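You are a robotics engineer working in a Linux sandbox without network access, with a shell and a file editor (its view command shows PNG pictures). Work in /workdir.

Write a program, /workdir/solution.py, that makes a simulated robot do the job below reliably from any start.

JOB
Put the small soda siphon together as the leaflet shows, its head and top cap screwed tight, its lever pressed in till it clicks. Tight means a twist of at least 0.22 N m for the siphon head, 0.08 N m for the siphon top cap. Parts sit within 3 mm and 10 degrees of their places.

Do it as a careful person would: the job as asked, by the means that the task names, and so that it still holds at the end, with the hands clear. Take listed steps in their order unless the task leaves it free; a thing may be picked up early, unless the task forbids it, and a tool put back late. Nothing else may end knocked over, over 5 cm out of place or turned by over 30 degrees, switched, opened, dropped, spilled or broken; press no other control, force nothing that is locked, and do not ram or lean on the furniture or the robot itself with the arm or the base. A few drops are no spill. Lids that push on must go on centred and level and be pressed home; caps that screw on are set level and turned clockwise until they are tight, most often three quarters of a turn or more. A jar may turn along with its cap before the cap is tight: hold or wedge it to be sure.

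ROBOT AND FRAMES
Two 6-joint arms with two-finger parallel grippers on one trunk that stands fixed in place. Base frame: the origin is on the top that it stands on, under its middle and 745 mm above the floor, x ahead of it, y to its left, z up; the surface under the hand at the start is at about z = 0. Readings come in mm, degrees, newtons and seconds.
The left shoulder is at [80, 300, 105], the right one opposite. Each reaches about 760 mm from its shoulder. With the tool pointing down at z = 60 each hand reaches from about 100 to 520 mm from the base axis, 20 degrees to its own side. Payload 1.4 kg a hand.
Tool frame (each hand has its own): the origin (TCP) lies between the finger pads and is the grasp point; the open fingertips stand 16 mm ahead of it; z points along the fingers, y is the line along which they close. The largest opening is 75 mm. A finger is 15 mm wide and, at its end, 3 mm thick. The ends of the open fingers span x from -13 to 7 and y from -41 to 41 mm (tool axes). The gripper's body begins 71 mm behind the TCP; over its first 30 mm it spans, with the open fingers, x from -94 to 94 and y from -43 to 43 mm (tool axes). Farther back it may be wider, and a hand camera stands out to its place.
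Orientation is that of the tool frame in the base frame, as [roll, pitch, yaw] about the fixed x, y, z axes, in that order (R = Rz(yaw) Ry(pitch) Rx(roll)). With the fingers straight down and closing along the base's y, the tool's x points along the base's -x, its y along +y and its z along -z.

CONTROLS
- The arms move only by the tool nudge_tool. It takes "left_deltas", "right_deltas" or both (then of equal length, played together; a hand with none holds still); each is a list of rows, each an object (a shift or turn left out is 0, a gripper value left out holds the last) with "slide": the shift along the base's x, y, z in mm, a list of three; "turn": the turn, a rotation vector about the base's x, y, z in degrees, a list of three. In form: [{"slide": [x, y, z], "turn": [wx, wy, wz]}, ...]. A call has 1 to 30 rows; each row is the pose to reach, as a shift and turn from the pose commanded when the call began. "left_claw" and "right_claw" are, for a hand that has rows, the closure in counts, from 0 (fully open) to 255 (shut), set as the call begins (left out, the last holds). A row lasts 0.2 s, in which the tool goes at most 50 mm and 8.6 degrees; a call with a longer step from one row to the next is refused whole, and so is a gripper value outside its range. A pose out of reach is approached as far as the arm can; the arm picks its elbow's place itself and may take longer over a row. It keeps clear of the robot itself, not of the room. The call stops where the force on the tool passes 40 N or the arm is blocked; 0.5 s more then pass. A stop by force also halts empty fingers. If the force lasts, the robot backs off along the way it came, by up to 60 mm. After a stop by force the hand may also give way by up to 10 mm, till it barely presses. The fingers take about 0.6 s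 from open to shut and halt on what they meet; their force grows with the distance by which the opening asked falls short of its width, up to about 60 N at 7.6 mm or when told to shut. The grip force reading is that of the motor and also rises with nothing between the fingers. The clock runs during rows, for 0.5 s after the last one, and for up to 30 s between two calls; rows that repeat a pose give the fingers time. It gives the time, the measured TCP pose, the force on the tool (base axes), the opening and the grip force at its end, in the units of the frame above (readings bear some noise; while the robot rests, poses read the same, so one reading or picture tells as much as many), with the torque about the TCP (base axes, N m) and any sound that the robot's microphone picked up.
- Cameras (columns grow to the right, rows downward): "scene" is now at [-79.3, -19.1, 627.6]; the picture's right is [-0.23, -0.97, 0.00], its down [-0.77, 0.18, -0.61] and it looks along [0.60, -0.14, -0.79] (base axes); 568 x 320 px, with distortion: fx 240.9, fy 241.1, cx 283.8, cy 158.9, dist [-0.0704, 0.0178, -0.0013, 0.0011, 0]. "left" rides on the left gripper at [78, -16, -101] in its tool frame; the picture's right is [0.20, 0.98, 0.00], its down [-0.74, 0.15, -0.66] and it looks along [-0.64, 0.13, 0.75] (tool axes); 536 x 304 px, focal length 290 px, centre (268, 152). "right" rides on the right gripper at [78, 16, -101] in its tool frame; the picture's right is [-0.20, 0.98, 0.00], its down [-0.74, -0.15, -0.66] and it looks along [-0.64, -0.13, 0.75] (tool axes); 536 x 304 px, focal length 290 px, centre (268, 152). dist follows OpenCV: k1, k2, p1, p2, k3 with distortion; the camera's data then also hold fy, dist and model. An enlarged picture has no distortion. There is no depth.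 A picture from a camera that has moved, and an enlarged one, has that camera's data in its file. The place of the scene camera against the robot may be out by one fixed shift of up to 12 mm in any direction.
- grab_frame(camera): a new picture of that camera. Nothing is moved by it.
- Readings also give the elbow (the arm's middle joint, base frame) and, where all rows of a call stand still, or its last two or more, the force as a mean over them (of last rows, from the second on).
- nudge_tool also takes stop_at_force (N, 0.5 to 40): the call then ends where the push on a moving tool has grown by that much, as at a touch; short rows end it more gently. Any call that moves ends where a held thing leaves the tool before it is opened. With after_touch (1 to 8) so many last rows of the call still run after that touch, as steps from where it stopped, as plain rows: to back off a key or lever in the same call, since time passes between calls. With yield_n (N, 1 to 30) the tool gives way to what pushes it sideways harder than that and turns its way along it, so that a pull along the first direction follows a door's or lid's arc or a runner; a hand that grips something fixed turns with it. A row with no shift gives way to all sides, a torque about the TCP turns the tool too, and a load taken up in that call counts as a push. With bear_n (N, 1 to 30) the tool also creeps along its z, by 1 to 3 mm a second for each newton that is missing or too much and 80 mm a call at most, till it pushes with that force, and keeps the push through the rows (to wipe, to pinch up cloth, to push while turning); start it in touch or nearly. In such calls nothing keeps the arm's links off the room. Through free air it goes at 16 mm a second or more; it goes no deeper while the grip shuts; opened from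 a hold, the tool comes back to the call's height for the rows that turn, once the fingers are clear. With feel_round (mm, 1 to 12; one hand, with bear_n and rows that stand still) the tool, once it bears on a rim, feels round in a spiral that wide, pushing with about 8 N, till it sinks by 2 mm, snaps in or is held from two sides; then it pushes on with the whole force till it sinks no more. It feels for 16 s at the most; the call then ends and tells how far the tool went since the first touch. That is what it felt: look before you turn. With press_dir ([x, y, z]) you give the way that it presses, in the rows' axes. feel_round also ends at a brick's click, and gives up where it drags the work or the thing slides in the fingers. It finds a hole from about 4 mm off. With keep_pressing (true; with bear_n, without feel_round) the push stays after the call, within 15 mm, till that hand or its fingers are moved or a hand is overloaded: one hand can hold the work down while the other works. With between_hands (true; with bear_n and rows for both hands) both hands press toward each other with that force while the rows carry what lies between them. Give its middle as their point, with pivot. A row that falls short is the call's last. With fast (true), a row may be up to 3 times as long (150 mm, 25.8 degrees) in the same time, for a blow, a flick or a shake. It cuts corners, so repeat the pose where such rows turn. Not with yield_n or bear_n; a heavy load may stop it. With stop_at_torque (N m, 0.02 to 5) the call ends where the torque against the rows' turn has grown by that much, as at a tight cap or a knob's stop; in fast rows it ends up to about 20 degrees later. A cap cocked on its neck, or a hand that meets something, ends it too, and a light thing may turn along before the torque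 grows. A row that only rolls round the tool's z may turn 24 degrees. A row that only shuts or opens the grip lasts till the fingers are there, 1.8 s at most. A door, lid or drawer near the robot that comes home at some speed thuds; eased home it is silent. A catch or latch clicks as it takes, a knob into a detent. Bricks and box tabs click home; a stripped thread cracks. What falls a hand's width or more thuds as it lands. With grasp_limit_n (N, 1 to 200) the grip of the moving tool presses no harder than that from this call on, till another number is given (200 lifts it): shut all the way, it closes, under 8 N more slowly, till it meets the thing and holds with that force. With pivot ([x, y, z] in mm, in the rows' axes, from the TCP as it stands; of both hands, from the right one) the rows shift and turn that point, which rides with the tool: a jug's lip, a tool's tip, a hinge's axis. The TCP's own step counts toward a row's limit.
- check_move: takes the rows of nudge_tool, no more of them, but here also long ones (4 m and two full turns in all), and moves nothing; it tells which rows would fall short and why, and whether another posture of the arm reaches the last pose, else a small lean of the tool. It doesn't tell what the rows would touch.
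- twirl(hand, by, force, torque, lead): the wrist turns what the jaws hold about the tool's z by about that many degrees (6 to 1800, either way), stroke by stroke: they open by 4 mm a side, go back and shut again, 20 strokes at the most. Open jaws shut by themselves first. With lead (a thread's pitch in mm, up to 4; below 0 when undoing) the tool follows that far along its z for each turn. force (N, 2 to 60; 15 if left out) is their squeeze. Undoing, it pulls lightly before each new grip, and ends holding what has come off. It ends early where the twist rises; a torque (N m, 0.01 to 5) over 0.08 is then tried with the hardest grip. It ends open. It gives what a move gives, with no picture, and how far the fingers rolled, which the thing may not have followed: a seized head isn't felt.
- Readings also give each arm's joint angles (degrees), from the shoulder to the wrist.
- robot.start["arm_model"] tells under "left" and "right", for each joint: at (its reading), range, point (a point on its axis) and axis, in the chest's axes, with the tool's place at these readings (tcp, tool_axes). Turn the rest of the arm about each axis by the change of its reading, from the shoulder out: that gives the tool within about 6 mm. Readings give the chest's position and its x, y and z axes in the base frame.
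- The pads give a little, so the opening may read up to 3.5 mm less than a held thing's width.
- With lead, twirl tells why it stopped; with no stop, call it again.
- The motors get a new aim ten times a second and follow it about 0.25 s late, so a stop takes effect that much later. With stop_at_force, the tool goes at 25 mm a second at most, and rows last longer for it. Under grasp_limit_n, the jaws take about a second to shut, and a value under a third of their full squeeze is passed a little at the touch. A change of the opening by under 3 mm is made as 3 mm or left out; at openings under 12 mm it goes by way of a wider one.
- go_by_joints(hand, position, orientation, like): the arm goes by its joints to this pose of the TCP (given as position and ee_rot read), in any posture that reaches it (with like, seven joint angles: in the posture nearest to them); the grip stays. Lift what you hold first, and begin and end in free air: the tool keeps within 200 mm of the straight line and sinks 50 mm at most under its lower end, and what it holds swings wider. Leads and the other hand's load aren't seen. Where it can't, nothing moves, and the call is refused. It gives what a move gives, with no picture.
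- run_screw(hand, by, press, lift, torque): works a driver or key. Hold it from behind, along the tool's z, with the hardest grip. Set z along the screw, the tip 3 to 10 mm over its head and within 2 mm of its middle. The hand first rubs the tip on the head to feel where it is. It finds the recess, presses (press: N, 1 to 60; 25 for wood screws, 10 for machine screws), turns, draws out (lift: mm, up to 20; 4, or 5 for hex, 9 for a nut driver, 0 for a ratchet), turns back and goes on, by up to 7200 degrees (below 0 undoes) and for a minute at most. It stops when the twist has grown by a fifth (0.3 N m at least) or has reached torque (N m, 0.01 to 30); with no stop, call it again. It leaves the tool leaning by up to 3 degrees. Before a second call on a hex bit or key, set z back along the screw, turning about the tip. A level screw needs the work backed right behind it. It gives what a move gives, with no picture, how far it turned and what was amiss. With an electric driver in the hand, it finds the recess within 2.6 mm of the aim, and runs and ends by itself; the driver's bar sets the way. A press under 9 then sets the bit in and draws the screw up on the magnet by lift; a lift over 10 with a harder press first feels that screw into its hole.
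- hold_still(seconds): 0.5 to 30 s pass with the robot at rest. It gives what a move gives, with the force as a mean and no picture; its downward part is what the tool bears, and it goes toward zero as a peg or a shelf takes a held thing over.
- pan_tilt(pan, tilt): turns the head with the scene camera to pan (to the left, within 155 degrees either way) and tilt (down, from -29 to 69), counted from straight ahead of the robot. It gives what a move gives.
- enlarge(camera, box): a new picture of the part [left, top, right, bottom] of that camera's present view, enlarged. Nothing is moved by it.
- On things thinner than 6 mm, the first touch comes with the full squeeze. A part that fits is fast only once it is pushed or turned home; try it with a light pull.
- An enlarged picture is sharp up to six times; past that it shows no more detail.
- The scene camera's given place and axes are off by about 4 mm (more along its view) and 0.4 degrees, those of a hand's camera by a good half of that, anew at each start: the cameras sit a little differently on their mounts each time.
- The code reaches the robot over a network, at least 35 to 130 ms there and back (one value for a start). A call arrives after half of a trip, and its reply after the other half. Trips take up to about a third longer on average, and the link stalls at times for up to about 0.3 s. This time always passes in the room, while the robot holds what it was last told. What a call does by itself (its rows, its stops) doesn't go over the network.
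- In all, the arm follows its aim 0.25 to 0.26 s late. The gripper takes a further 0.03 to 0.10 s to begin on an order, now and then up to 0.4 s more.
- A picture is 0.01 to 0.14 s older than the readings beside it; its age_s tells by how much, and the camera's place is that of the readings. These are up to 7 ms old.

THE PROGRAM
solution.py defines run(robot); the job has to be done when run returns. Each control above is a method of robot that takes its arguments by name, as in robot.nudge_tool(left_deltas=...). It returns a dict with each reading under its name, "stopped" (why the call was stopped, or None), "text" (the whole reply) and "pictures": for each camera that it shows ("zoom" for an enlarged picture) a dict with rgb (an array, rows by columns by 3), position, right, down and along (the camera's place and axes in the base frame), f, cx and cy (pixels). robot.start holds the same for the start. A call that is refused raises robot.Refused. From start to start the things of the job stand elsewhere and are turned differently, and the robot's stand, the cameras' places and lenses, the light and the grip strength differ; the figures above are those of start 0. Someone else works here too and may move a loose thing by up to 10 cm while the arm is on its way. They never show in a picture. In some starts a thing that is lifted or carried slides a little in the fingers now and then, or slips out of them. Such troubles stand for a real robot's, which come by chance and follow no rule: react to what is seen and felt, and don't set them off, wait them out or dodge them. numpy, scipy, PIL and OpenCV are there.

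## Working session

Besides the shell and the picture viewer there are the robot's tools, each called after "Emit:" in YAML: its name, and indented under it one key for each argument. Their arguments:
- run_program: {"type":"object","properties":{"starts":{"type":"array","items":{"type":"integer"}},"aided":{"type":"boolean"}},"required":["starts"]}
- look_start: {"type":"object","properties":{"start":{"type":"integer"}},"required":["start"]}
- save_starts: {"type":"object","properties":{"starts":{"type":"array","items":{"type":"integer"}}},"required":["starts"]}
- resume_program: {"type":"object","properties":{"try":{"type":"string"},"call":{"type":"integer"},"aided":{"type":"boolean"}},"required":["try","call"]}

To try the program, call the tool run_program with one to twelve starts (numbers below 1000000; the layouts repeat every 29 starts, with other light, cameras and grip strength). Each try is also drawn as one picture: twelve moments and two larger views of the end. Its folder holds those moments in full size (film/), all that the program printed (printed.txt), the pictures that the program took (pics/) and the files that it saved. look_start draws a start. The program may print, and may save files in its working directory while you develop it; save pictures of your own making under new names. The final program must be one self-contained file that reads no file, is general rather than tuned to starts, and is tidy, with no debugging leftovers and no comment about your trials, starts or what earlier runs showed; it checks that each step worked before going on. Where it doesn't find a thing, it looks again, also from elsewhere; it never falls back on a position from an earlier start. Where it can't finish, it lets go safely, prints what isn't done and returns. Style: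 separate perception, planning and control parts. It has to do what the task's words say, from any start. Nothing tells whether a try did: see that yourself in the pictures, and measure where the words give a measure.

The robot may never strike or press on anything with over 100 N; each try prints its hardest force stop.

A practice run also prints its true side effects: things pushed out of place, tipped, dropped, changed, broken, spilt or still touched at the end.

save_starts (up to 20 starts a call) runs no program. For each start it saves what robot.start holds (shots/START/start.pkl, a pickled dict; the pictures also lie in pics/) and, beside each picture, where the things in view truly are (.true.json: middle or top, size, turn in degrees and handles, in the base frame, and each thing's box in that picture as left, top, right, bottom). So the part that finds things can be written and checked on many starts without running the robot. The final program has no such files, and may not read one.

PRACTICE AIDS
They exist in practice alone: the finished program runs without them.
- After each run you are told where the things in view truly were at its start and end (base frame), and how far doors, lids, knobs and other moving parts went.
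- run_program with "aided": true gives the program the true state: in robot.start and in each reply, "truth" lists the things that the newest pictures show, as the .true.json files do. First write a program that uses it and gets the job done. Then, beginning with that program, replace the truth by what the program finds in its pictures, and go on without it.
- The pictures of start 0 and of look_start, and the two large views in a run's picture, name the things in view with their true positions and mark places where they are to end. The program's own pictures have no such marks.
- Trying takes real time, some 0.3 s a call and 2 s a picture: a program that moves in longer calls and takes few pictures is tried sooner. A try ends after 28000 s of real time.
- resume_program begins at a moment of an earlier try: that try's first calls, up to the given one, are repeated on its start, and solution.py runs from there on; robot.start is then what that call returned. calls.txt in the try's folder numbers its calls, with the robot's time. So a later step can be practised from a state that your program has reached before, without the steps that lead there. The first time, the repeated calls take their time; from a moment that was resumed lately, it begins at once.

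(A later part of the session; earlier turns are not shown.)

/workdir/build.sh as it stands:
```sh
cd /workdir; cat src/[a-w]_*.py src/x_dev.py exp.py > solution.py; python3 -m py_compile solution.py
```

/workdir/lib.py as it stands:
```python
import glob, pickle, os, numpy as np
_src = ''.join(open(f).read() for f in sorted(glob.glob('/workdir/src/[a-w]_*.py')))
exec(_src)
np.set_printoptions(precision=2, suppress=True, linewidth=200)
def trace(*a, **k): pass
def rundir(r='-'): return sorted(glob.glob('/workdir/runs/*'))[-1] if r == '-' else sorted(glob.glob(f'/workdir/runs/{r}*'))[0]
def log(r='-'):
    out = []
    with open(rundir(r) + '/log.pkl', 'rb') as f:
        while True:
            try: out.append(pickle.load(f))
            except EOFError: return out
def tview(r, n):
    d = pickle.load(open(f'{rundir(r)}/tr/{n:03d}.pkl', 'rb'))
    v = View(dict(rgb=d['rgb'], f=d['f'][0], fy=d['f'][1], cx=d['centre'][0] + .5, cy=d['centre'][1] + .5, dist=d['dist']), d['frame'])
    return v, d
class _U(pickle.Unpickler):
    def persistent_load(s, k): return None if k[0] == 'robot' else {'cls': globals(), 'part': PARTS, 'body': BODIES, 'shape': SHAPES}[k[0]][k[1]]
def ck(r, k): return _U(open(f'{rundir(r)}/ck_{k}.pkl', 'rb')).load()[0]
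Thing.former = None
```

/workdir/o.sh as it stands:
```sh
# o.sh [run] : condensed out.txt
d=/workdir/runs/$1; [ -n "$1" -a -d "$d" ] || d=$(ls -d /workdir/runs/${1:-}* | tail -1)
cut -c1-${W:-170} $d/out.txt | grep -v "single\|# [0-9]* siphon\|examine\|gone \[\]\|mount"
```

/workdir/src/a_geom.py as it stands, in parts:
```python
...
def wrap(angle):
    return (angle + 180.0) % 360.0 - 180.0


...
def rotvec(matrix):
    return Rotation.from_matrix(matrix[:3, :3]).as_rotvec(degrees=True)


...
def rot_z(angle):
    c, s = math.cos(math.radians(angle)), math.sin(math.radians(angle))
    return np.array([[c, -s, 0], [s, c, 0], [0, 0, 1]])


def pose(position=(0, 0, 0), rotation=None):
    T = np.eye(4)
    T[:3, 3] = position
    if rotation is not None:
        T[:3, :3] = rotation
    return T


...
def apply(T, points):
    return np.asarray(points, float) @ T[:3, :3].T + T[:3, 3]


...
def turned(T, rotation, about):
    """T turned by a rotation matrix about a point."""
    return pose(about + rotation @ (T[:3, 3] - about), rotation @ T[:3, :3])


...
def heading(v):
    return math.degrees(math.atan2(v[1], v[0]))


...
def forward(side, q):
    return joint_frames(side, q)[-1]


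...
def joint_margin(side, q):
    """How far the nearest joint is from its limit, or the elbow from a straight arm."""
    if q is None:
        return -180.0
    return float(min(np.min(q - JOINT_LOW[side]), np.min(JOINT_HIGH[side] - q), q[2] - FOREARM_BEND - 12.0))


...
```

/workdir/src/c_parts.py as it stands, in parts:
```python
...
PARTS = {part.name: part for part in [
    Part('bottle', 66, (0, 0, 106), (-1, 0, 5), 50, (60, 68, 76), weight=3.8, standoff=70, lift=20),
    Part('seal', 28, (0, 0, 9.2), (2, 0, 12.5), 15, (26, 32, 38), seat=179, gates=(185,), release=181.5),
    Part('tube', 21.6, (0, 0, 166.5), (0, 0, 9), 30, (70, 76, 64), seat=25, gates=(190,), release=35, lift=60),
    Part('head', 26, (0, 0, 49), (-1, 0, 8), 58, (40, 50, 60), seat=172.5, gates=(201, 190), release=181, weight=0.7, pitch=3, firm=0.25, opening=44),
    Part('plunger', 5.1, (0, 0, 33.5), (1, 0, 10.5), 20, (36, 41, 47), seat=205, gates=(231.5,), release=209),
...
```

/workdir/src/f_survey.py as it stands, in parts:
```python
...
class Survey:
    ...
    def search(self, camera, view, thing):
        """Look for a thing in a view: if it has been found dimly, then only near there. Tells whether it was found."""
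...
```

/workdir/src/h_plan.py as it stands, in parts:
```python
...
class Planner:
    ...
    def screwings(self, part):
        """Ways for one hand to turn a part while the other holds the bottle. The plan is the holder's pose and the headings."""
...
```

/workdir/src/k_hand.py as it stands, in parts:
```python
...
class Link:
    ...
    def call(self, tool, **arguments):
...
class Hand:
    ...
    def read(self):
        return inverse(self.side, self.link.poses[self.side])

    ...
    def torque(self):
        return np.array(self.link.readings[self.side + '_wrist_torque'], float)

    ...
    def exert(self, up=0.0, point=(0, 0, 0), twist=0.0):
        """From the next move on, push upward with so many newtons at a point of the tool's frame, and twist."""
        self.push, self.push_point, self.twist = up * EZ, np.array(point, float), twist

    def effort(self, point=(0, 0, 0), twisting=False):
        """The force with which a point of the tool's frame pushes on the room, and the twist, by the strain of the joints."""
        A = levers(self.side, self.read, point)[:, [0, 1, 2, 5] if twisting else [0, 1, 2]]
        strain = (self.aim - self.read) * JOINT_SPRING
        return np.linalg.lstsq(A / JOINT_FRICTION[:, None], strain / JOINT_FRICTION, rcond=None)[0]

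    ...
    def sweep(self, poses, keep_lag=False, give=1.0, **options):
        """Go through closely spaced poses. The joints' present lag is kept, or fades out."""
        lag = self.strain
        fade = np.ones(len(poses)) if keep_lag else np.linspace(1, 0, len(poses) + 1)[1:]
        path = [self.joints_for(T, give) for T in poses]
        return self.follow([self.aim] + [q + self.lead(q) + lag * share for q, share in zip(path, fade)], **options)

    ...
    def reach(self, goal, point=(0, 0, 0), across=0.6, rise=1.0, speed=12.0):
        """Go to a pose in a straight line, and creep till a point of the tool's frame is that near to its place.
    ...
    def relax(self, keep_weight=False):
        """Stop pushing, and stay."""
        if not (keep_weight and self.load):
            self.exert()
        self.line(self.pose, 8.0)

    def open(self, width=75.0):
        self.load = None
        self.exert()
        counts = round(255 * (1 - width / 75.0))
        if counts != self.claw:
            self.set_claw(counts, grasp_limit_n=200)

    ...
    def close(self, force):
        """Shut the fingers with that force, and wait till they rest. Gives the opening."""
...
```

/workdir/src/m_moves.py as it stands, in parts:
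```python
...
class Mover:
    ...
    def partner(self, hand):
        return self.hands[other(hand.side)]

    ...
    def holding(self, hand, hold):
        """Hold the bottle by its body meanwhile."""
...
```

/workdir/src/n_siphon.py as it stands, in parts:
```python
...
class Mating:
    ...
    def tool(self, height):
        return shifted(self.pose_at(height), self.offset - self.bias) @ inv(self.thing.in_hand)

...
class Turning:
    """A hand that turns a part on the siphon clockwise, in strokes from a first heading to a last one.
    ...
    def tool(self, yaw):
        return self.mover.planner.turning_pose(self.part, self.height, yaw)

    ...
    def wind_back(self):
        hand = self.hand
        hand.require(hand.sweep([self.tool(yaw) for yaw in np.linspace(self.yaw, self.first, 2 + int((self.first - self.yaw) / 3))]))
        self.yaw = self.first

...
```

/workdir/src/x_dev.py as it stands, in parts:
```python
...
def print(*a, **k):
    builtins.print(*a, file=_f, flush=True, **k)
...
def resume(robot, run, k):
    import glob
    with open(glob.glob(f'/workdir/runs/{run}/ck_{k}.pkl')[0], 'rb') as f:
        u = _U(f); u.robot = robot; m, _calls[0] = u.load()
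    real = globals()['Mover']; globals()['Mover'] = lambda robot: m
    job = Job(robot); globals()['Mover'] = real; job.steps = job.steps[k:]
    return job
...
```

```bash
cd /workdir && cat > tw3.py <<'E'
import glob,re,numpy as np,sys
R=[]
for f in sorted(glob.glob('runs/07[01268]*/out.txt')):
  t=open(f).read()
  try:
    h=t.split('put the head in place')[1]; c=t.split('put the cap in place')[1]
    g=lambda s,k: re.search(k+r' t[\d.]+ (\w+) .* w ([\d.]+) ([\d.]+)',s).groups()
    hl,cl,ho=g(h,'lifted'),g(c,'lifted'),g(t,'holding')
  except Exception: continue
  tw={}
  for part in ('head','cap'):
    rows=[(np.array(m[0].split(),float).reshape(-1,4),m[1]) for m in re.findall(r'stroke '+part+r' h [\d.]+ turn -?\d+ \[([^\]]+)\] w ([\d.]+)',t)]
    tw[part]=np.vstack([r[0] for r in rows[-2:]]).mean(0)[0]; tw[part+'w']=rows[-1][1]
  R.append((tw['head'],tw['cap'],float(hl[2]),float(ho[2])))
  print(f.split('/')[1][:12].ljust(12),hl,cl,ho,'%.2f %.2f'%(tw['head'],tw['cap']),tw['headw'],tw['capw'])
print(np.corrcoef(np.array(R).T).round(2))
E
python3 tw3.py
```

```text
070_start30  ('left', '38.6', '43.2') ('left', '33.1', '16.0') ('right', '64.9', '38.5') 0.45 0.29 24.9 33.0
070_start34  ('left', '24.4', '55.8') ('left', '32.4', '17.5') ('left', '65.1', '33.0') 0.64 0.41 24.8 33.1
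070_start35  ('left', '25.2', '58.2') ('left', '33.1', '16.5') ('right', '64.8', '34.9') 0.42 0.29 25.2 32.4
070_start36  ('left', '25.0', '55.3') ('left', '32.6', '16.4') ('left', '65.2', '33.6') 0.46 0.34 25.2 33.2
070_start37  ('left', '24.8', '53.8') ('left', '33.3', '16.2') ('right', '65.8', '32.3') 0.62 0.20 24.2 33.3
070_start47  ('left', '24.8', '54.1') ('left', '32.7', '15.4') ('right', '65.3', '32.8') 0.33 0.29 24.8 33.1
070_start54  ('left', '38.6', '42.4') ('right', '33.0', '16.0') ('right', '63.7', '32.6') 0.42 0.25 24.8 33.0
070_start57  ('right', '24.8', '52.0') ('right', '32.9', '18.9') ('left', '63.7', '37.7') 0.30 0.35 24.3 32.7
070_start70  ('left', '24.9', '57.2') ('right', '33.0', '15.9') ('left', '65.5', '34.7') 0.29 0.32 24.5 33.0
071_start29  ('right', '25.0', '59.9') ('left', '33.0', '16.5') ('right', '64.8', '36.2') 0.70 0.24 24.8 32.6
071_start31  ('left', '24.3', '49.7') ('right', '32.3', '19.4') ('right', '65.7', '40.3') 0.54 0.23 24.3 32.3
071_start32  ('left', '25.1', '56.0') ('right', '32.9', '16.7') ('right', '65.9', '33.7') 0.42 0.29 24.9 32.5
071_start33  ('left', '25.1', '49.8') ('right', '33.2', '18.8') ('left', '65.4', '39.9') 0.42 0.36 24.2 32.9
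071_start39  ('left', '25.1', '55.3') ('right', '32.7', '16.2') ('right', '65.3', '32.9') 0.44 0.22 24.8 33.0
071_start40  ('left', '25.1', '56.8') ('right', '33.1', '16.6') ('right', '64.2', '33.8') 0.51 0.30 25.1 33.1
071_start42  ('left', '24.8', '60.3') ('right', '33.1', '16.1') ('left', '64.4', '36.1') 0.72 0.19 24.5 32.8
071_start44  ('right', '25.1', '54.0') ('right', '32.6', '16.1') ('right', '64.6', '32.6') 0.35 0.27 24.8 33.3
071_start45  ('left', '24.9', '53.0') ('right', '33.3', '16.5') ('left', '65.0', '37.3') 0.47 0.24 24.9 32.5
071_start46  ('left', '24.8', '50.0') ('left', '32.5', '18.9') ('left', '65.1', '39.8') 0.46 0.34 24.8 33.2
076_start38  ('left', '24.6', '52.1') ('left', '33.2', '16.7') ('right', '65.9', '32.8') 0.37 0.36 25.1 33.2
076_start41  ('left', '24.8', '56.8') ('right', '32.5', '15.9') ('left', '64.9', '34.2') 0.36 0.20 24.8 33.0
076_start43  ('right', '25.0', '52.2') ('right', '32.6', '15.6') ('left', '65.5', '37.7') 0.47 0.40 25.0 33.1
076_start48  ('left', '24.8', '50.2') ('left', '33.1', '17.1') ('right', '64.0', '39.9') 0.56 0.26 24.3 32.9
076_start49  ('left', '24.4', '55.9') ('right', '33.1', '15.9') ('right', '64.7', '32.5') 0.56 0.18 24.4 33.1
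076_start50  ('left', '38.7', '49.8') ('left', '32.6', '19.2') ('right', '65.3', '40.3') 0.46 0.31 25.0 33.3
076_start51  ('left', '24.9', '57.0') ('right', '33.0', '15.7') ('right', '64.4', '34.9') 0.47 0.29 24.9 32.5
076_start53  ('left', '24.4', '58.5') ('left', '32.9', '16.8') ('left', '64.8', '34.8') 0.55 0.29 24.8 32.9
076_start55  ('right', '38.7', '40.0') ('right', '33.3', '16.8') ('right', '65.1', '36.6') 0.53 0.21 24.0 32.7
076_start58  ('right', '24.9', '59.9') ('left', '32.5', '16.5') ('left', '64.7', '35.9') 0.62 0.29 24.4 32.5
076_start59  ('left', '24.9', '53.1') ('left', '33.0', '16.0') ('right', '65.1', '38.6') 0.38 0.32 24.9 32.7
076_start60  ('left', '24.4', '49.9') ('right', '33.1', '15.9') ('right', '65.7', '40.1') 0.38 0.25 24.4 33.1
078_start74  ('left', '25.0', '53.0') ('right', '33.0', '15.5') ('left', '65.7', '39.0') 0.53 0.18 24.6 33.0
078_start75  ('left', '24.8', '49.7') ('left', '33.1', '18.7') ('left', '65.9', '39.8') 0.51 0.30 25.2 33.1
078_start76  ('left', '25.1', '53.6') ('left', '33.1', '16.3') ('right', '64.2', '32.3') 0.45 0.24 25.1 32.7
078_start77  ('left', '24.8', '49.8') ('left', '33.2', '16.6') ('right', '64.2', '38.4') 0.44 0.26 24.5 32.5
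078_start78  ('left', '24.5', '54.5') ('right', '33.1', '15.7') ('right', '64.4', '33.1') 0.33 0.17 24.5 32.8
078_start79  ('left', '38.8', '49.3') ('left', '32.5', '19.0') ('right', '65.4', '39.8') 0.43 0.33 25.4 32.9
078_start80  ('left', '24.8', '57.3') ('right', '32.8', '16.3') ('right', '64.9', '34.4') 0.46 0.24 24.1 32.6
078_start82  ('left', '24.4', '58.9') ('left', '32.9', '16.2') ('left', '64.6', '36.8') 0.64 0.30 24.9 32.6
078_start83  ('left', '38.7', '42.7') ('right', '33.1', '17.4') ('right', '65.6', '32.4') 0.45 0.24 24.9 33.1
078_start84  ('right', '38.6', '39.9') ('right', '33.0', '16.8') ('left', '65.3', '37.6') 0.50 0.28 24.8 33.2
078_start86  ('right', '24.8', '52.0') ('right', '32.9', '20.5') ('left', '63.7', '36.7') 0.32 0.34 24.2 32.9
[[ 1.   -0.22  0.22  0.05]
 [-0.22  1.   -0.02  0.2 ]
 [ 0.22 -0.02  1.   -0.31]
 [ 0.05  0.2  -0.31  1.  ]]
```

```bash
cd /workdir && grep "===== STEP" runs/078_start87/out.txt runs/078_start78/out.txt | cut -c1-110; cat > exp.py <<'E'
def run(robot):
    job = resume(robot, '078_start87', 6)
    part = PARTS['head']
    _, hand, (hold, first, last) = job.planner.screwings(part)[0]
    holder = job.mover.partner(hand)
    def truth():
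        r = job.link.call('grab_frame', camera='scene'); r2 = job.link.call('grab_frame', camera=hand.side)
        return {t['name'][-6:]: {k: v for k, v in t.items() if 'turn' in k or 'yaw' in k} for t in (r.get('truth') or []) + (r2.get('truth') or []) if t['name'] in ('siphon head', 'small siphon bottle')}
    with job.mover.holding(holder, hold), Turning(job.mover, hand, part, first, last, holder) as t:
        builtins.print(truth())
        for rep, (sq, step) in enumerate([(58, 3), (200, 9)]):
            t.wind_back()
            hand.reach(t.tool(t.first), part.depth, across=1.0, rise=1.5); hand.close(sq)
            start, centre = hand.pose, apply(hand.pose, part.depth)
            hand.exert(-1.5, part.depth)
            for turn in np.arange(step, 85, step):
                hand.sweep([turned(start, rot_z(-turn), centre)], turn=5.0)
                real = -rotvec(hand.pose[:3, :3] @ start[:3, :3].T)[2]
                builtins.print(f'{turn} {real:.1f} tw {t.twist:.2f}: {hand.torque[2]:.2f} {-hand.effort(twisting=True)[3]:.2f} {-holder.torque[2]:.2f} w {hand.opening} g {job.link.readings[hand.side+"_grip_force"]}')
            job.link.call('hold_still', seconds=2.0); builtins.print(f'after 2 s {t.twist:.2f}')
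            hand.relax(); hand.open(part.opening); t.yaw = t.first - real
            builtins.print(truth())
E
sh build.sh
```

```text
runs/078_start87/out.txt:===== STEP 0 look at the table: call 0 clock 0.0 real 0 cpu 0
runs/078_start87/out.txt:===== STEP 1 stand the bottle between the arms: call 30 clock 36.3 real 32 cpu 5
runs/078_start87/out.txt:===== STEP 2 put the seal in place: call 31 clock 39.3 real 39 cpu 7
runs/078_start87/out.txt:===== STEP 3 put the tube in place: call 70 clock 83.6 real 94 cpu 14
runs/078_start87/out.txt:===== STEP 4 put the head in place: call 139 clock 160.6 real 150 cpu 19
runs/078_start87/out.txt:===== STEP 5 screw the head tight: call 191 clock 233.8 real 229 cpu 32
runs/078_start87/out.txt:===== STEP 6 put the plunger in place: call 342 clock 466.0 real 446 cpu 36
runs/078_start87/out.txt:===== STEP 7 put the lever in place: call 386 clock 517.0 real 474 cpu 41
runs/078_start87/out.txt:===== STEP 8 put the spring in place: call 470 clock 632.4 real 555 cpu 57
runs/078_start78/out.txt:===== STEP 0 look at the table: call 0 clock 0.0 real 0 cpu 0
runs/078_start78/out.txt:===== STEP 1 stand the bottle between the arms: call 31 clock 39.8 real 35 cpu 6
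runs/078_start78/out.txt:===== STEP 2 put the seal in place: call 57 clock 77.1 real 69 cpu 10
runs/078_start78/out.txt:===== STEP 3 put the tube in place: call 97 clock 131.1 real 128 cpu 17
runs/078_start78/out.txt:===== STEP 4 put the head in place: call 159 clock 208.5 real 185 cpu 23
runs/078_start78/out.txt:===== STEP 5 screw the head tight: call 216 clock 291.1 real 274 cpu 36
runs/078_start78/out.txt:===== STEP 6 put the plunger in place: call 363 clock 544.5 real 512 cpu 42
runs/078_start78/out.txt:===== STEP 7 put the lever in place: call 402 clock 596.9 real 544 cpu 50
runs/078_start78/out.txt:===== STEP 8 put the spring in place: call 493 clock 733.6 real 649 cpu 66
runs/078_start78/out.txt:===== STEP 9 put the cap in place: call 536 clock 794.8 real 713 cpu 78
runs/078_start78/out.txt:===== STEP 10 screw the cap tight: call 586 clock 861.1 real 771 cpu 88
runs/078_start78/out.txt:===== STEP 11 take the hands clear: call 913 clock 1432.8 real 1337 cpu 96
```

Emit:
resume_program:
  try: "078_start87"
  call: 342
  aided: true

```text
start 87: the program ran to its end; ended at 550 s after 78 calls; force stops 0; side effects: none; picture: runs/079_start87/film.png
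truly, at the start (base frame, mm): small siphon bottle middle [331.0, 57.0, 93.0], turned 171.0 degrees; neck seal middle [259.0, 216.0, 6.0], turned -167.0 degrees; dip tube middle [496.0, -14.0, 100.0], turned -170.0 degrees; valve plunger middle [358.0, -58.0, 19.0], turned -108.0 degrees; valve spring middle [438.0, -229.0, 8.0], turned 137.0 degrees; siphon head middle [396.0, -142.0, 13.0], turned -134.0 degrees; siphon lever middle [205.0, -148.0, 7.0], turned -41.0 degrees; siphon top cap middle [224.0, -15.0, 14.0], turned 165.0 degrees; tube stand middle [496.0, -14.0, 25.0], turned -170.0 degrees; siphon leaflet middle [755.0, -280.0, 133.0], turned -178.0 degrees
truly, at the end (base frame, mm): small siphon bottle middle [332.0, 54.0, 93.0], turned 171.0 degrees; siphon head middle [344.0, 39.0, 202.0], turned 129.0 degrees; siphon lever middle [205.0, -148.0, 7.0], turned -41.0 degrees; siphon top cap middle [224.0, -15.0, 14.0], turned 165.0 degrees; tube stand middle [495.0, -14.0, 25.0], turned -170.0 degrees
{'bottle': {'yaw': 172.0}, 'n head': {'yaw': 133.0}}
3 1.8 tw 0.38: 0.48 0.38 0.29 w 24.8 g 59.6
6 4.2 tw 0.45: 0.49 0.56 0.30 w 24.8 g 59.9
9 6.9 tw 0.73: 0.92 0.64 0.63 w 24.8 g 60.2
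12 9.5 tw 0.66: 0.81 0.67 0.50 w 24.8 g 59.4
15 12.3 tw 0.59: 0.66 0.70 0.40 w 25.2 g 60.1
18 15.6 tw 0.54: 0.59 0.58 0.45 w 25.2 g 59.0
21 18.5 tw 0.50: 0.47 0.59 0.43 w 25.2 g 60.3
24 21.9 tw 0.49: 0.56 0.46 0.46 w 25.2 g 60.4
27 24.9 tw 0.41: 0.40 0.46 0.36 w 24.8 g 60.6
30 28.4 tw 0.31: 0.32 0.32 0.30 w 24.8 g 59.7
33 32.2 tw 0.15: 0.19 0.13 0.14 w 24.4 g 60.0
36 35.1 tw 0.22: 0.25 0.18 0.23 w 24.0 g 59.9
39 38.0 tw 0.29: 0.41 0.22 0.25 w 24.0 g 59.8
42 40.1 tw 0.39: 0.43 0.42 0.31 w 24.0 g 59.8
45 42.5 tw 0.50: 0.60 0.54 0.37 w 24.4 g 60.4
48 44.7 tw 0.66: 0.72 0.76 0.51 w 24.4 g 60.3
51 47.3 tw 0.80: 0.88 0.85 0.68 w 24.4 g 59.5
54 50.6 tw 0.71: 0.81 0.77 0.54 w 24.8 g 59.5
57 53.4 tw 0.67: 0.68 0.83 0.51 w 24.8 g 59.9
60 57.8 tw 0.53: 0.63 0.53 0.42 w 24.8 g 60.0
63 61.2 tw 0.45: 0.45 0.47 0.42 w 24.8 g 60.0
66 65.5 tw 0.26: 0.28 0.23 0.27 w 24.8 g 60.0
69 68.5 tw 0.27: 0.30 0.26 0.25 w 24.0 g 59.8
72 71.2 tw 0.36: 0.40 0.38 0.31 w 24.0 g 59.9
75 73.8 tw 0.44: 0.44 0.50 0.37 w 24.0 g 60.4
78 76.8 tw 0.48: 0.59 0.51 0.35 w 24.0 g 60.0
81 79.6 tw 0.43: 0.36 0.58 0.34 w 24.0 g 60.1
84 82.6 tw 0.56: 0.59 0.60 0.49 w 24.0 g 59.8
after 2 s 0.52
{'bottle': {'yaw': 171.0}, 'n head': {'yaw': 130.0}}
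9 6.7 tw 0.57: 0.62 0.66 0.43 w 24.8 g 60.1
18 15.3 tw 0.54: 0.54 0.67 0.41 w 25.2 g 60.3
27 24.2 tw 0.53: 0.49 0.68 0.41 w 25.2 g 60.6
36 34.5 tw 0.26: 0.24 0.32 0.22 w 24.4 g 59.6
45 42.0 tw 0.62: 0.70 0.67 0.50 w 24.0 g 60.5
54 49.8 tw 0.76: 0.71 0.94 0.64 w 24.8 g 59.6
63 59.9 tw 0.64: 0.60 0.70 0.61 w 25.2 g 59.9
72 70.0 tw 0.41: 0.41 0.47 0.34 w 24.8 g 60.7
81 78.5 tw 0.53: 0.49 0.69 0.41 w 24.0 g 59.4
after 2 s 0.55
{'bottle': {'yaw': 171.0}, 'n head': {'yaw': 129.0}}
```

```bash
cd /workdir && for r in 070_start57 071_start33 071_start43 076_start38 070_start70; do echo $r; grep "^stroke head" runs/$r/out.txt | grep -v "\[\]" | tail -12 | cut -c1-150; done
```

```text
070_start57
stroke head h 178.5 turn 95 [0.13 0.09 0.22 0.08 0.08 0.06 0.13 0.06 0.14 0.14 0.23 0.04] w 25.1 [297.6  -45.54]
stroke head h 177.7 turn 94 [ 0.1   0.12  0.19 -0.02  0.1   0.07  0.18  0.05  0.33  0.39  0.38  0.21] w 24.6 [297.7  -45.55]
stroke head h 176.9 turn 93 [0.09 0.1  0.06 0.11 0.15 0.16 0.18 0.12 0.42 0.38 0.48 0.41] w 25.1 [294.73 -45.35]
stroke head h 176.1 turn 95 [0.12 0.1  0.17 0.09 0.14 0.16 0.19 0.08 0.1  0.06 0.1  0.15] w 24.8 [292.5  -45.19]
stroke head h 175.4 turn 95 [0.05 0.04 0.04 0.06 0.16 0.2  0.15 0.12 0.11 0.08 0.18 0.07] w 25.1 [292.81 -45.7 ]
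stroke head h 174.6 turn 94 [0.14 0.08 0.24 0.1  0.11 0.12 0.2  0.02 0.4  0.46 0.44 0.29] w 24.6 [293.13 -45.72]
stroke head h 173.8 turn 30 [0.34 0.3  0.43 0.29] w 24.6 [292.91 -45.7 ]
stroke head h 173.5 turn 95 [0.09 0.06 0.08 0.12 0.1  0.11 0.07 0.12 0.15 0.1  0.2  0.14] w 24.6 [292.4 -45.8]
stroke head h 172.7 turn 95 [ 0.05 -0.02  0.09  0.08  0.02 -0.04  0.11 -0.    0.06  0.03  0.1   0.05] w 24.6 [291.08 -45.24]
stroke head h 172.5 turn 93 [0.12 0.04 0.2  0.12 0.22 0.17 0.32 0.18 0.5  0.49 0.53 0.47] w 25.1 [291.48 -45.36]
stroke head h 172.5 turn 31 [0.35 0.47 0.3  0.28] w 24.3 [288.11 -45.15]
stroke head h 172.5 turn 30 [0.25 0.27 0.29 0.2 ] w 24.3 [288.52 -45.26]
071_start33
stroke head h 178.3 turn 95 [0.11 0.11 0.09 0.14 0.13 0.13 0.23 0.03 0.04 0.06 0.06 0.01] w 24.5 [314.56   2.28]
stroke head h 177.5 turn 95 [0.09 0.11 0.13 0.02 0.09 0.12 0.1  0.06 0.07 0.05 0.12 0.04] w 24.8 [314.07   2.18]
stroke head h 176.7 turn 95 [ 0.05  0.11  0.07 -0.02  0.09  0.06  0.14  0.08  0.04 -0.03  0.09  0.06] w 24.5 [313.85   2.1 ]
stroke head h 175.9 turn 95 [0.09 0.06 0.16 0.06 0.08 0.08 0.08 0.08 0.07 0.05 0.06 0.1 ] w 24.2 [313.85   2.1 ]
stroke head h 175.1 turn 95 [0.11 0.12 0.15 0.07 0.09 0.07 0.19 0.01 0.1  0.01 0.19 0.09] w 24.8 [313.85   2.09]
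stroke head h 174.4 turn 61 [ 0.03 -0.04  0.16 -0.04  0.35  0.31  0.55  0.19] w 24.2 [313.52   2.34]
stroke head h 173.8 turn 28 [0.66 0.7  0.81 0.48] w 24.2 [313.11   2.03]
stroke head h 173.6 turn 95 [ 0.12  0.19  0.18 -0.01  0.08  0.06  0.15  0.03  0.07  0.02  0.18  0.02] w 24.2 [311.81   1.87]
stroke head h 172.8 turn 95 [0.14 0.11 0.19 0.13 0.1  0.08 0.15 0.07 0.06 0.04 0.13 0.01] w 24.8 [311.83   1.75]
stroke head h 172.5 turn 29 [0.45 0.45 0.57 0.34] w 24.2 [311.82   1.66]
stroke head h 172.5 turn 29 [0.44 0.52 0.45 0.35] w 24.2 [311.53   1.75]
stroke head h 172.5 turn 30 [0.39 0.43 0.45 0.28] w 24.2 [311.43   1.86]
071_start43
stroke head h 178.7 turn 101 [-0.    0.   -0.   -0.    0.09  0.06  0.14  0.07  0.02  0.15 -0.09 -0.  ] w 25.0 [375.58 -35.34]
stroke head h 177.9 turn 101 [ 0.08  0.1   0.05  0.09  0.06  0.12  0.12 -0.05  0.03  0.09  0.02 -0.02] w 25.1 [374.99 -35.34]
stroke head h 177.0 turn 101 [0.12 0.13 0.12 0.1  0.07 0.11 0.01 0.09 0.07 0.16 0.   0.05] w 25.0 [374.67 -35.22]
stroke head h 176.2 turn 100 [0.1  0.08 0.12 0.1  0.07 0.09 0.04 0.08 0.07 0.07 0.06 0.09] w 24.3 [374.57 -35.32]
stroke head h 175.4 turn 100 [ 0.   -0.01 -0.03  0.05  0.09  0.16  0.11  0.01  0.05  0.07  0.09 -0.01] w 24.4 [374.57 -35.42]
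stroke head h 174.5 turn 100 [ 0.08  0.09  0.06  0.08  0.04  0.07  0.04 -0.    0.23  0.39  0.14  0.15] w 25.2 [374.57 -35.52]
stroke head h 173.7 turn 99 [ 0.01  0.06  0.05 -0.08  0.09  0.15  0.09  0.03  0.41  0.44  0.52  0.26] w 24.4 [374.46 -35.51]
stroke head h 172.9 turn 31 [0.46 0.43 0.6  0.35] w 24.3 [372.11 -35.34]
stroke head h 172.7 turn 100 [0.08 0.13 0.08 0.03 0.09 0.13 0.06 0.07 0.21 0.15 0.27 0.21] w 25.1 [371.6  -35.72]
stroke head h 172.5 turn 30 [0.59 0.53 0.75 0.5 ] w 24.2 [371.6  -35.32]
stroke head h 172.5 turn 30 [0.65 0.62 0.81 0.51] w 24.1 [371.5  -35.62]
stroke head h 172.5 turn 30 [0.6  0.58 0.74 0.47] w 23.9 [371.09 -35.61]
076_start38
stroke head h 178.7 turn 90 [ 0.06  0.08  0.08  0.03  0.05  0.12  0.06 -0.02  0.06  0.03  0.09  0.05] w 25.1 [281.56  40.48]
stroke head h 177.9 turn 90 [0.09 0.14 0.12 0.01 0.13 0.16 0.18 0.06 0.06 0.1  0.07 0.02] w 24.8 [281.56  40.59]
stroke head h 177.2 turn 90 [0.04 0.07 0.05 0.01 0.12 0.12 0.16 0.07 0.1  0.08 0.12 0.1 ] w 25.1 [281.67  40.16]
stroke head h 176.5 turn 90 [ 0.09  0.09  0.08  0.11  0.09  0.13  0.06  0.08  0.06  0.12  0.08 -0.02] w 25.1 [281.77  39.96]
stroke head h 175.7 turn 90 [0.07 0.12 0.06 0.02 0.07 0.12 0.04 0.04 0.06 0.09 0.   0.1 ] w 25.1 [281.67  40.18]
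stroke head h 175.0 turn 89 [0.14 0.16 0.25 0.01 0.15 0.15 0.19 0.1  0.09 0.07 0.18 0.03] w 25.1 [281.78  40.27]
stroke head h 174.2 turn 29 [0.52 0.55 0.58 0.42] w 24.6 [281.67  39.97]
stroke head h 174.0 turn 89 [0.11 0.11 0.22 0.01 0.13 0.13 0.2  0.05 0.14 0.17 0.16 0.1 ] w 25.4 [282.28  39.33]
stroke head h 173.2 turn 90 [ 0.03  0.    0.07  0.01  0.1   0.08  0.16  0.05  0.04  0.06 -0.01  0.07] w 24.8 [282.07  39.45]
stroke head h 172.5 turn 30 [0.3  0.44 0.2  0.26] w 24.3 [281.97  39.68]
stroke head h 172.5 turn 30 [0.33 0.34 0.36 0.28] w 25.1 [281.87  39.99]
stroke head h 172.5 turn 29 [0.41 0.39 0.49 0.34] w 25.1 [282.77  38.7 ]
070_start70
stroke head h 178.9 turn 95 [ 0.06  0.11  0.07 -0.01  0.11  0.18  0.09  0.07  0.09  0.05  0.1   0.13] w 24.5 [341.2  -32.43]
stroke head h 178.1 turn 95 [ 0.09  0.11  0.2  -0.04  0.08  0.1   0.1   0.05  0.06  0.1   0.12 -0.05] w 24.2 [341.21 -32.53]
stroke head h 177.3 turn 95 [ 0.07  0.12  0.05  0.03  0.06  0.02  0.05  0.1   0.11  0.14  0.21 -0.02] w 24.9 [341.2  -32.53]
stroke head h 176.5 turn 95 [ 0.03  0.06  0.08 -0.04  0.08  0.15  0.09 -0.01  0.08  0.02  0.18  0.04] w 24.4 [341.2  -32.53]
stroke head h 175.7 turn 95 [ 0.07  0.13  0.13 -0.05  0.03  0.03  0.03  0.02  0.04  0.06  0.05  0.02] w 24.8 [341.19 -32.63]
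stroke head h 174.9 turn 95 [ 0.09  0.08  0.11  0.08  0.12  0.12  0.16  0.07  0.08  0.13  0.16 -0.05] w 25.1 [341.2  -32.63]
stroke head h 174.1 turn 94 [0.1  0.13 0.11 0.07 0.12 0.13 0.18 0.06 0.1  0.04 0.21 0.06] w 24.9 [341.2  -32.73]
stroke head h 173.3 turn 60 [0.12 0.08 0.18 0.11 0.58 0.63 0.66 0.45] w 24.1 [340.98 -32.61]
stroke head h 172.8 turn 95 [0.12 0.16 0.12 0.08 0.12 0.16 0.07 0.14 0.14 0.14 0.11 0.16] w 24.1 [339.25 -32.41]
stroke head h 172.5 turn 61 [0.22 0.31 0.17 0.18 0.37 0.41 0.44 0.25] w 24.9 [339.45 -32.41]
stroke head h 172.5 turn 30 [0.29 0.24 0.45 0.19] w 24.4 [339.45 -32.81]
stroke head h 172.5 turn 30 [0.29 0.25 0.42 0.2 ] w 24.5 [339.24 -32.81]
```

```bash
cd /workdir && cat > tw4.py <<'E'
from lib import *
import re
for f in sorted(glob.glob('runs/07[01268]*/out.txt')):
    t=open(f).read(); r=f.split('/')[1]
    try: h=t.split('screw the head tight')[1].split('=====')[0]
    except IndexError: continue
    if 'Trouble' in h: continue
    S=[(int(m[0]),np.array(m[1].split(),float).reshape(-1,4)[:,0]) for m in re.findall(r'stroke head h [\d.]+ turn (-?\d+) \[([^\]]+)\]',h)]
    m=re.search(r'screwed \[([^\]]+)\] (\S+)',h); ho=re.search(r'holding t([\d.]+) (\w+) p \[([^\]]+)\]',h)
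    if not m: continue
    final=float(m.group(2)); side=ho.group(2)
    e=[e for e in log(r) if e['side']==side and e['t']<=float(ho.group(1))+0.05][-1]
    T=forward(side,e['q']); bearing=heading(-T[:3,2])
    k=len(S)-3
    # angle still to turn after each sample
    out=[]; rest=S[k][0]*(len(S[k][1])-0.5)/len(S[k][1])
    for turn,v in S[:k][::-1]:
        for j in range(len(v))[::-1]:
            if v[j]>0.22: out.append((round(float(v[j]),2),round(wrap(final+rest-bearing))))
            rest+=turn/len(v)*(0.4 if v[j]>.3 else 1)
    print(r,side,'p z',ho.group(3).split()[2],'final spout vs holder',round(wrap(final-bearing)),'total',round(rest),out)
E
python3 tw4.py
```

```text
070_start114 right p z 114.65 final spout vs holder -11 total 1079 []
070_start30 right p z 114.27 final spout vs holder 6 total 1115 [(0.24, 22)]
070_start34 left p z 116.6 final spout vs holder 125 total 1063 [(0.39, -52)]
070_start35 right p z 114.9 final spout vs holder -21 total 1098 []
070_start36 left p z 115.1 final spout vs holder 125 total 1079 []
070_start37 right p z 114.28 final spout vs holder 70 total 1094 []
070_start47 right p z 114.64 final spout vs holder 6 total 1074 [(0.45, -69)]
070_start54 right p z 115.94 final spout vs holder -17 total 1092 [(0.35, -29)]
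070_start57 left p z 113.93 final spout vs holder 140 total 1104 [(0.34, 48), (0.4, 60), (0.42, -35), (0.33, 39), (0.25, -55)]
070_start70 left p z 114.66 final spout vs holder -157 total 1132 [(0.58, -16)]
071_start29 right p z 116.87 final spout vs holder 82 total 1088 []
071_start31 right p z 114.89 final spout vs holder -26 total 1086 []
071_start32 right p z 114.51 final spout vs holder -56 total 1080 []
071_start33 left p z 115.58 final spout vs holder 134 total 1111 [(0.66, -21), (0.35, -10)]
071_start39 right p z 117.01 final spout vs holder -20 total 1081 []
071_start40 right p z 114.73 final spout vs holder -89 total 1091 []
071_start42 left p z 113.76 final spout vs holder 137 total 1082 []
071_start43 left p z 114.7 final spout vs holder -148 total 1112 [(0.46, -33), (0.41, -20), (0.23, 59)]
071_start44 right p z 114.91 final spout vs holder 53 total 1145 []
071_start45 left p z 112.97 final spout vs holder 126 total 1117 []
071_start46 left p z 114.73 final spout vs holder 105 total 1086 []
076_start38 right p z 114.57 final spout vs holder 122 total 1105 [(0.52, -44)]
076_start41 left p z 114.27 final spout vs holder -112 total 1119 []
076_start43 left p z 113.84 final spout vs holder -137 total 1081 []
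076_start48 right p z 114.26 final spout vs holder 63 total 1092 []
076_start49 right p z 115.61 final spout vs holder -59 total 1081 []
076_start50 right p z 114.63 final spout vs holder 109 total 1079 []
076_start51 right p z 114.42 final spout vs holder 12 total 1122 []
076_start53 left p z 115.32 final spout vs holder 147 total 1125 [(0.55, 9)]
076_start55 right p z 114.59 final spout vs holder 130 total 1090 []
076_start58 left p z 117.04 final spout vs holder -145 total 1100 [(0.39, 60), (0.3, -35)]
076_start59 right p z 114.43 final spout vs holder 24 total 1078 []
076_start60 right p z 114.32 final spout vs holder -28 total 1094 []
078_start74 left p z 115.67 final spout vs holder 138 total 1086 []
078_start75 left p z 116.67 final spout vs holder 133 total 1123 [(0.25, -33)]
078_start76 right p z 115.32 final spout vs holder 10 total 1118 [(0.23, 59)]
078_start77 right p z 116.53 final spout vs holder 66 total 1094 []
078_start78 right p z 115.04 final spout vs holder -11 total 1116 []
078_start79 right p z 114.83 final spout vs holder 109 total 1084 []
078_start80 right p z 115.43 final spout vs holder -43 total 1086 []
078_start82 left p z 115.64 final spout vs holder 146 total 1124 [(0.49, 7)]
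078_start83 right p z 113.68 final spout vs holder -35 total 1081 []
078_start84 left p z 115.92 final spout vs holder -174 total 1091 []
078_start86 left p z 113.99 final spout vs holder 140 total 1103 [(0.38, 47)]
078_start87 right p z 115.11 final spout vs holder 63 total 1120 []
```

```bash
cd /workdir && cat > tw5.py <<'E'
from lib import *
import re
for f in sorted(glob.glob('runs/07[068]*/out.txt')):
    r=f.split('/')[1]; L=log(r); out={}
    for e in L:
        if e['load'] and e['load']!='bottle' and 190<forward(e['side'],e['q'])[2,3]<300 and len(e['aims'])<6: out.setdefault(e['load'],[]).append(np.r_[e['q'][2],joint_margin(e['side'],e['q'])])
    print(r.ljust(13),' '.join(f'{k[:3]} {np.min(v,0)[0]:3.0f}/{np.min(v,0)[1]:2.0f}' for k,v in out.items()))
print([ (e['side'],e['q']) for e in log('078_start87')[-3:]])
E
python3 tw5.py; W=200 sh o.sh 078_start84 | sed -n '/STEP 2/,/STEP 3/p' | head -60
```

```text
070_start114  sea  69/16 tub 131/44 hea 149/19 plu  60/15 lev  54/15 spr  61/16 cap  90/43
070_start30   sea  49/14 tub 130/45 hea 143/23 plu  58/15 lev  52/15 spr  56/14 cap  61/18
070_start34   sea  67/14 tub 117/58 hea 134/28 plu  57/12 lev  75/20 spr  65/17 cap  44/18
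070_start35   sea  52/17 tub 140/35 hea 152/14 plu  59/28 lev  89/15 spr  83/15 cap  84/17
070_start36   sea  76/18 tub 135/40 hea 131/35 plu  68/16 lev  65/18 spr  73/19 cap  73/20
070_start37   sea  85/15 tub 139/36 hea 124/43 plu  76/14 lev  86/16 spr  79/15 cap  81/17
070_start47   sea  67/20 tub 125/50 hea 114/53 plu  60/21 lev  84/37 spr  44/ 8 cap  50/13
070_start54   sea  60/17 tub 128/47 hea 145/23 plu  58/13 lev  46/16 spr  58/20 cap  58/21
070_start57   sea  87/23 tub 126/49 hea 144/22 plu  58/21 lev  63/18 spr  45/10 cap  75/16
070_start70   sea  59/18 tub 122/53 hea 146/19 plu  65/18 lev  42/16 spr  77/26 cap  64/16
076_start38   sea  84/20 tub 127/40 hea 127/40 plu  65/21 lev  71/30 spr  58/14 cap  69/14
076_start41   sea  59/17 tub 114/53 hea 146/19 plu  68/19 lev  37/12 spr  61/11 cap  64/14
076_start43   sea  58/15 tub 105/54 hea 146/22 plu  49/13 lev  47/15 spr  76/35 cap  57/18
076_start48   sea  63/23 tub 124/51 hea 100/68 plu  52/20 lev  47/19 spr  51/25 cap  48/15
076_start49   sea  74/16 tub 134/41 hea 151/17 plu  63/13 lev  78/16 spr  64/14 cap  69/16
076_start50   sea  76/17 tub 135/40 hea 136/32 plu  83/31 lev  78/18 spr  67/15 cap  72/20
076_start51   sea  85/20 tub 121/36 hea 142/25 plu  76/18 lev  85/19 spr  60/15 cap  60/15
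076_start53   sea  61/23 tub 111/48 hea 142/21 plu  63/15 lev  81/25 spr  61/14 cap  42/13
076_start55   sea  88/22 tub 111/39 hea 142/25 plu  73/19 lev  67/14 spr  80/20 cap  74/15
076_start58   sea  60/24 tub 105/53 hea 133/36 plu  52/22 lev  63/16 spr  36/ 9 cap  64/13
076_start59   sea  65/15 tub 131/44 hea 148/20 plu  59/16 lev  53/15 spr  58/15 cap  64/20
076_start60   sea  88/19 tub 139/36 hea 149/17 plu  77/15 lev  64/14 spr  70/13 cap  72/17
078_start74   sea  64/16 tub 107/68 hea 126/24 plu  58/15 lev  72/21 spr  64/20 cap  64/20
078_start75   sea  60/16 tub 129/46 hea 125/42 plu  57/19 lev  80/16 spr  57/19 cap  71/31
078_start76   sea  72/22 tub 113/46 hea 116/50 plu  63/22 lev  67/17 spr  75/31 cap  58/16
078_start77   sea  61/22 tub 108/50 hea 100/68 plu  48/22 lev  43/17 spr  46/20 cap  42/12
078_start78   sea  81/21 tub 117/41 hea 150/17 plu  63/12 lev  77/16 spr  66/15 cap  70/16
078_start79   sea  77/18 tub 118/39 hea 136/32 plu  84/31 lev  77/18 spr  68/15 cap  72/19
078_start80   sea  83/18 tub 138/37 hea 142/24 plu  73/17 lev  83/19 spr  56/11 cap  60/15
078_start82   sea  69/17 tub 126/47 hea 142/21 plu  62/14 lev  70/14 spr  63/15 cap  40/12
078_start83   sea  61/17 tub 128/47 hea 145/22 plu  53/10 lev  46/16 spr  47/12 cap  58/21
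078_start84   sea  87/23 tub 109/41 hea 142/25 plu  74/20 lev  67/14 spr  71/11 cap  74/15
078_start86   sea  76/13 tub 117/50 hea 144/22 plu  59/21 lev  65/19 spr  52/14 cap  74/15
078_start87   sea  59/24 tub 104/54 hea 133/34 plu  51/22 lev  59/13
[('right', array([  8.73,   4.76, 122.02,  16.78,  -8.21, -15.42])), ('left', array([ -0.53, -14.61,  41.26,  79.25,  -0.62,  -0.09])), ('right', array([53.95, 26.67, 36.19, 78.17,  1.82,  2.37]))]
===== STEP 2 put the seal in place: call 52 clock 82.1 real 147 cpu 30
  # 27 sight seal 0.90 n174 [393.79 -46.72  -0.2 ] axis [-0.63  0.07]
approach seal right 63 merit 45 lean 32 [ 36.5   20.35 108.13  23.13   3.64   4.41]
  # 28 sight seal 0.06 n242 [384.94 -43.09  -9.8 ] axis [-1.5   2.15]
Trouble: the seal is not where it was
  gone ['seal']
  # 31 sight seal 0.93 n158 [304.12 -11.62  -2.35] axis [-0.47  0.46]
  # 32 sight seal 0.90 n248 [303.94 -10.63  -1.76] axis [-0.44  0.16]
approach seal right 27 merit 84 lean -8 [37.9  32.13 88.76 64.16 -7.27 77.67]
  # 33 sight seal 0.89 n211 [304.3  -10.19  -0.92] axis [-0.21 -0.32]
  # 34 sight seal 0.87 n224 [303.4  -11.16  -0.74] axis [ 0.15 -0.11]
at grasp t127.2 right p [306.34 -13.35  21.19] lag [1.04 0.27 1.83] E [-0.33 -0.09 -0.81  0.03] F [0.9 0.7 1.4] M [0.01 0.05 0.01] w 50.0 0.1 None {}
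lifted t130.5 right p [305.7  -14.73  42.32] lag [-0.71 -1.19 -3.77] E [ 0.14 -0.48  1.26 -0.02] F [-0.4  0.3 -1.3] M [ 0.    0.   -0.01] w 24.4 1.6 None {}
  # 35 inspect seal 0.70 n183 [304.09 -13.78  18.52] axis [-1.16  0.47]
   in hand change [-0.78 -1.08 -0.18] [-1.61 -0.34  2.4 ]
  # 36 inspect seal 0.73 n185 [ 381.02 -158.38   24.5 ] axis [ 1.21 -1.69]
   in hand change [-0.2  -0.47 -0.17] [-0.33 -0.11  0.52]
Trouble: the right hand cannot reach its goal
  # 37 inspect seal 0.73 n188 [ 380.97 -158.39   24.62] axis [ 1.37 -1.44]
   in hand change [-0.21  0.2  -0.13] [ 0.15  0.05 -0.21]
  # 38 inspect seal 0.74 n187 [401.57 -61.05  25.9 ] axis [ 0.24 -0.4 ]
   in hand change [ 0.17 -0.26  0.11] [-0.2  -0.08  0.28]
put down t148.7 right p [397.86 -59.62  21.4 ] lag [ 0.78 -0.44  2.07] E [ 0.16 -0.06 -0.35  0.01] F [0.  0.  0.7] M [ 0.05  0.06 -0.03] w 24.4 1.5 None {}
  # 39 sight seal 0.90 n190 [400.95 -61.81   0.25] axis [-0.2   0.64]
Trouble: the seal cannot be fitted as it is held
  # 40 sight seal 0.84 n228 [402.86 -62.24   0.14] axis [0.24 0.26]
approach seal right 56 merit 45 lean 32 [ 34.35  19.54 109.46  21.84   3.1    3.65]
  # 41 sight seal 0.89 n245 [401.7  -61.79  -0.13] axis [0.09 0.49]
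  # 42 sight seal 0.89 n245 [402.69 -62.62  -0.47] axis [0.1  0.46]
at grasp t169.4 right p [398.12 -64.66  20.52] lag [-0.69  0.79  0.72] E [ 0.51  0.15 -0.55 -0.03] F [-2.1 -1.2 -0.6] M [ 0.   -0.03  0.01] w 50.0 0.0 None {}
lifted t172.8 right p [397.07 -65.3   40.77] lag [-1.67 -0.05 -4.75] E [-0.83 -0.55  2.03  0.01] F [ 0.4 -0.2 -1.8] M [-0.01 -0.04  0.01] w 24.4 1.7 None {}
  # 43 inspect seal 0.72 n206 [402.04 -62.57  19.62] axis [0.68 0.15]
   in hand change [-0.12  0.26  0.2 ] [-0.76 -0.17  1.17]
  # 44 inspect seal 0.66 n204 [239.52 -14.28 198.98] axis [-0.5  -0.45]
   in hand change [-0.1  -0.29  0.1 ] [-1.11 -0.35  1.6 ]
  # 45 sight bottle 0.69 n132 [237.79 -16.16  -1.31] axis [0.2  0.99]
  # 46 sight bottle 0.68 n94 [235.71 -17.48   0.24] axis [1.21 0.81]
  hover 0 [  0.05  -0.25 191.75]
   compare [-0.62 -2.51  1.28] [-0.39  0.04  0.03] [0.66 0.69]
  foot [ -0.57  -2.76 193.03] bias [-0.61 -2.44  1.28]
  hover 0 [  1.08   0.26 187.68]
   compare [-0.12 -0.2  -0.2 ] [-0.15  0.06  1.03] [0.66 0.78]
  foot [  0.97   0.06 187.48] bias [-0.72 -2.62  1.08]
  hover 5 [ -0.54   0.03 187.31]
descend 181.5 foot [ -0.65   0.16 181.4 ] t203.0 right p [234.4  -17.45 202.17] lag [-0.37 -0.16 -0.46] E [0.06 0.25 0.13 0.03] F [0.9 2.  1.5] M [-0.04  0.03  0.03] w 24.4 1.3 None {}
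  # 56 seated seal 0.70 n155 [238.18 -14.04 179.39] axis [ 0.43 -0.  ]
seated seal (array([-0.48, -0.15,  0.39]), array([ 0.43, -0.  ]))
===== STEP 3 put the tube in place: call 149 clock 207.8 real 296 cpu 60
```

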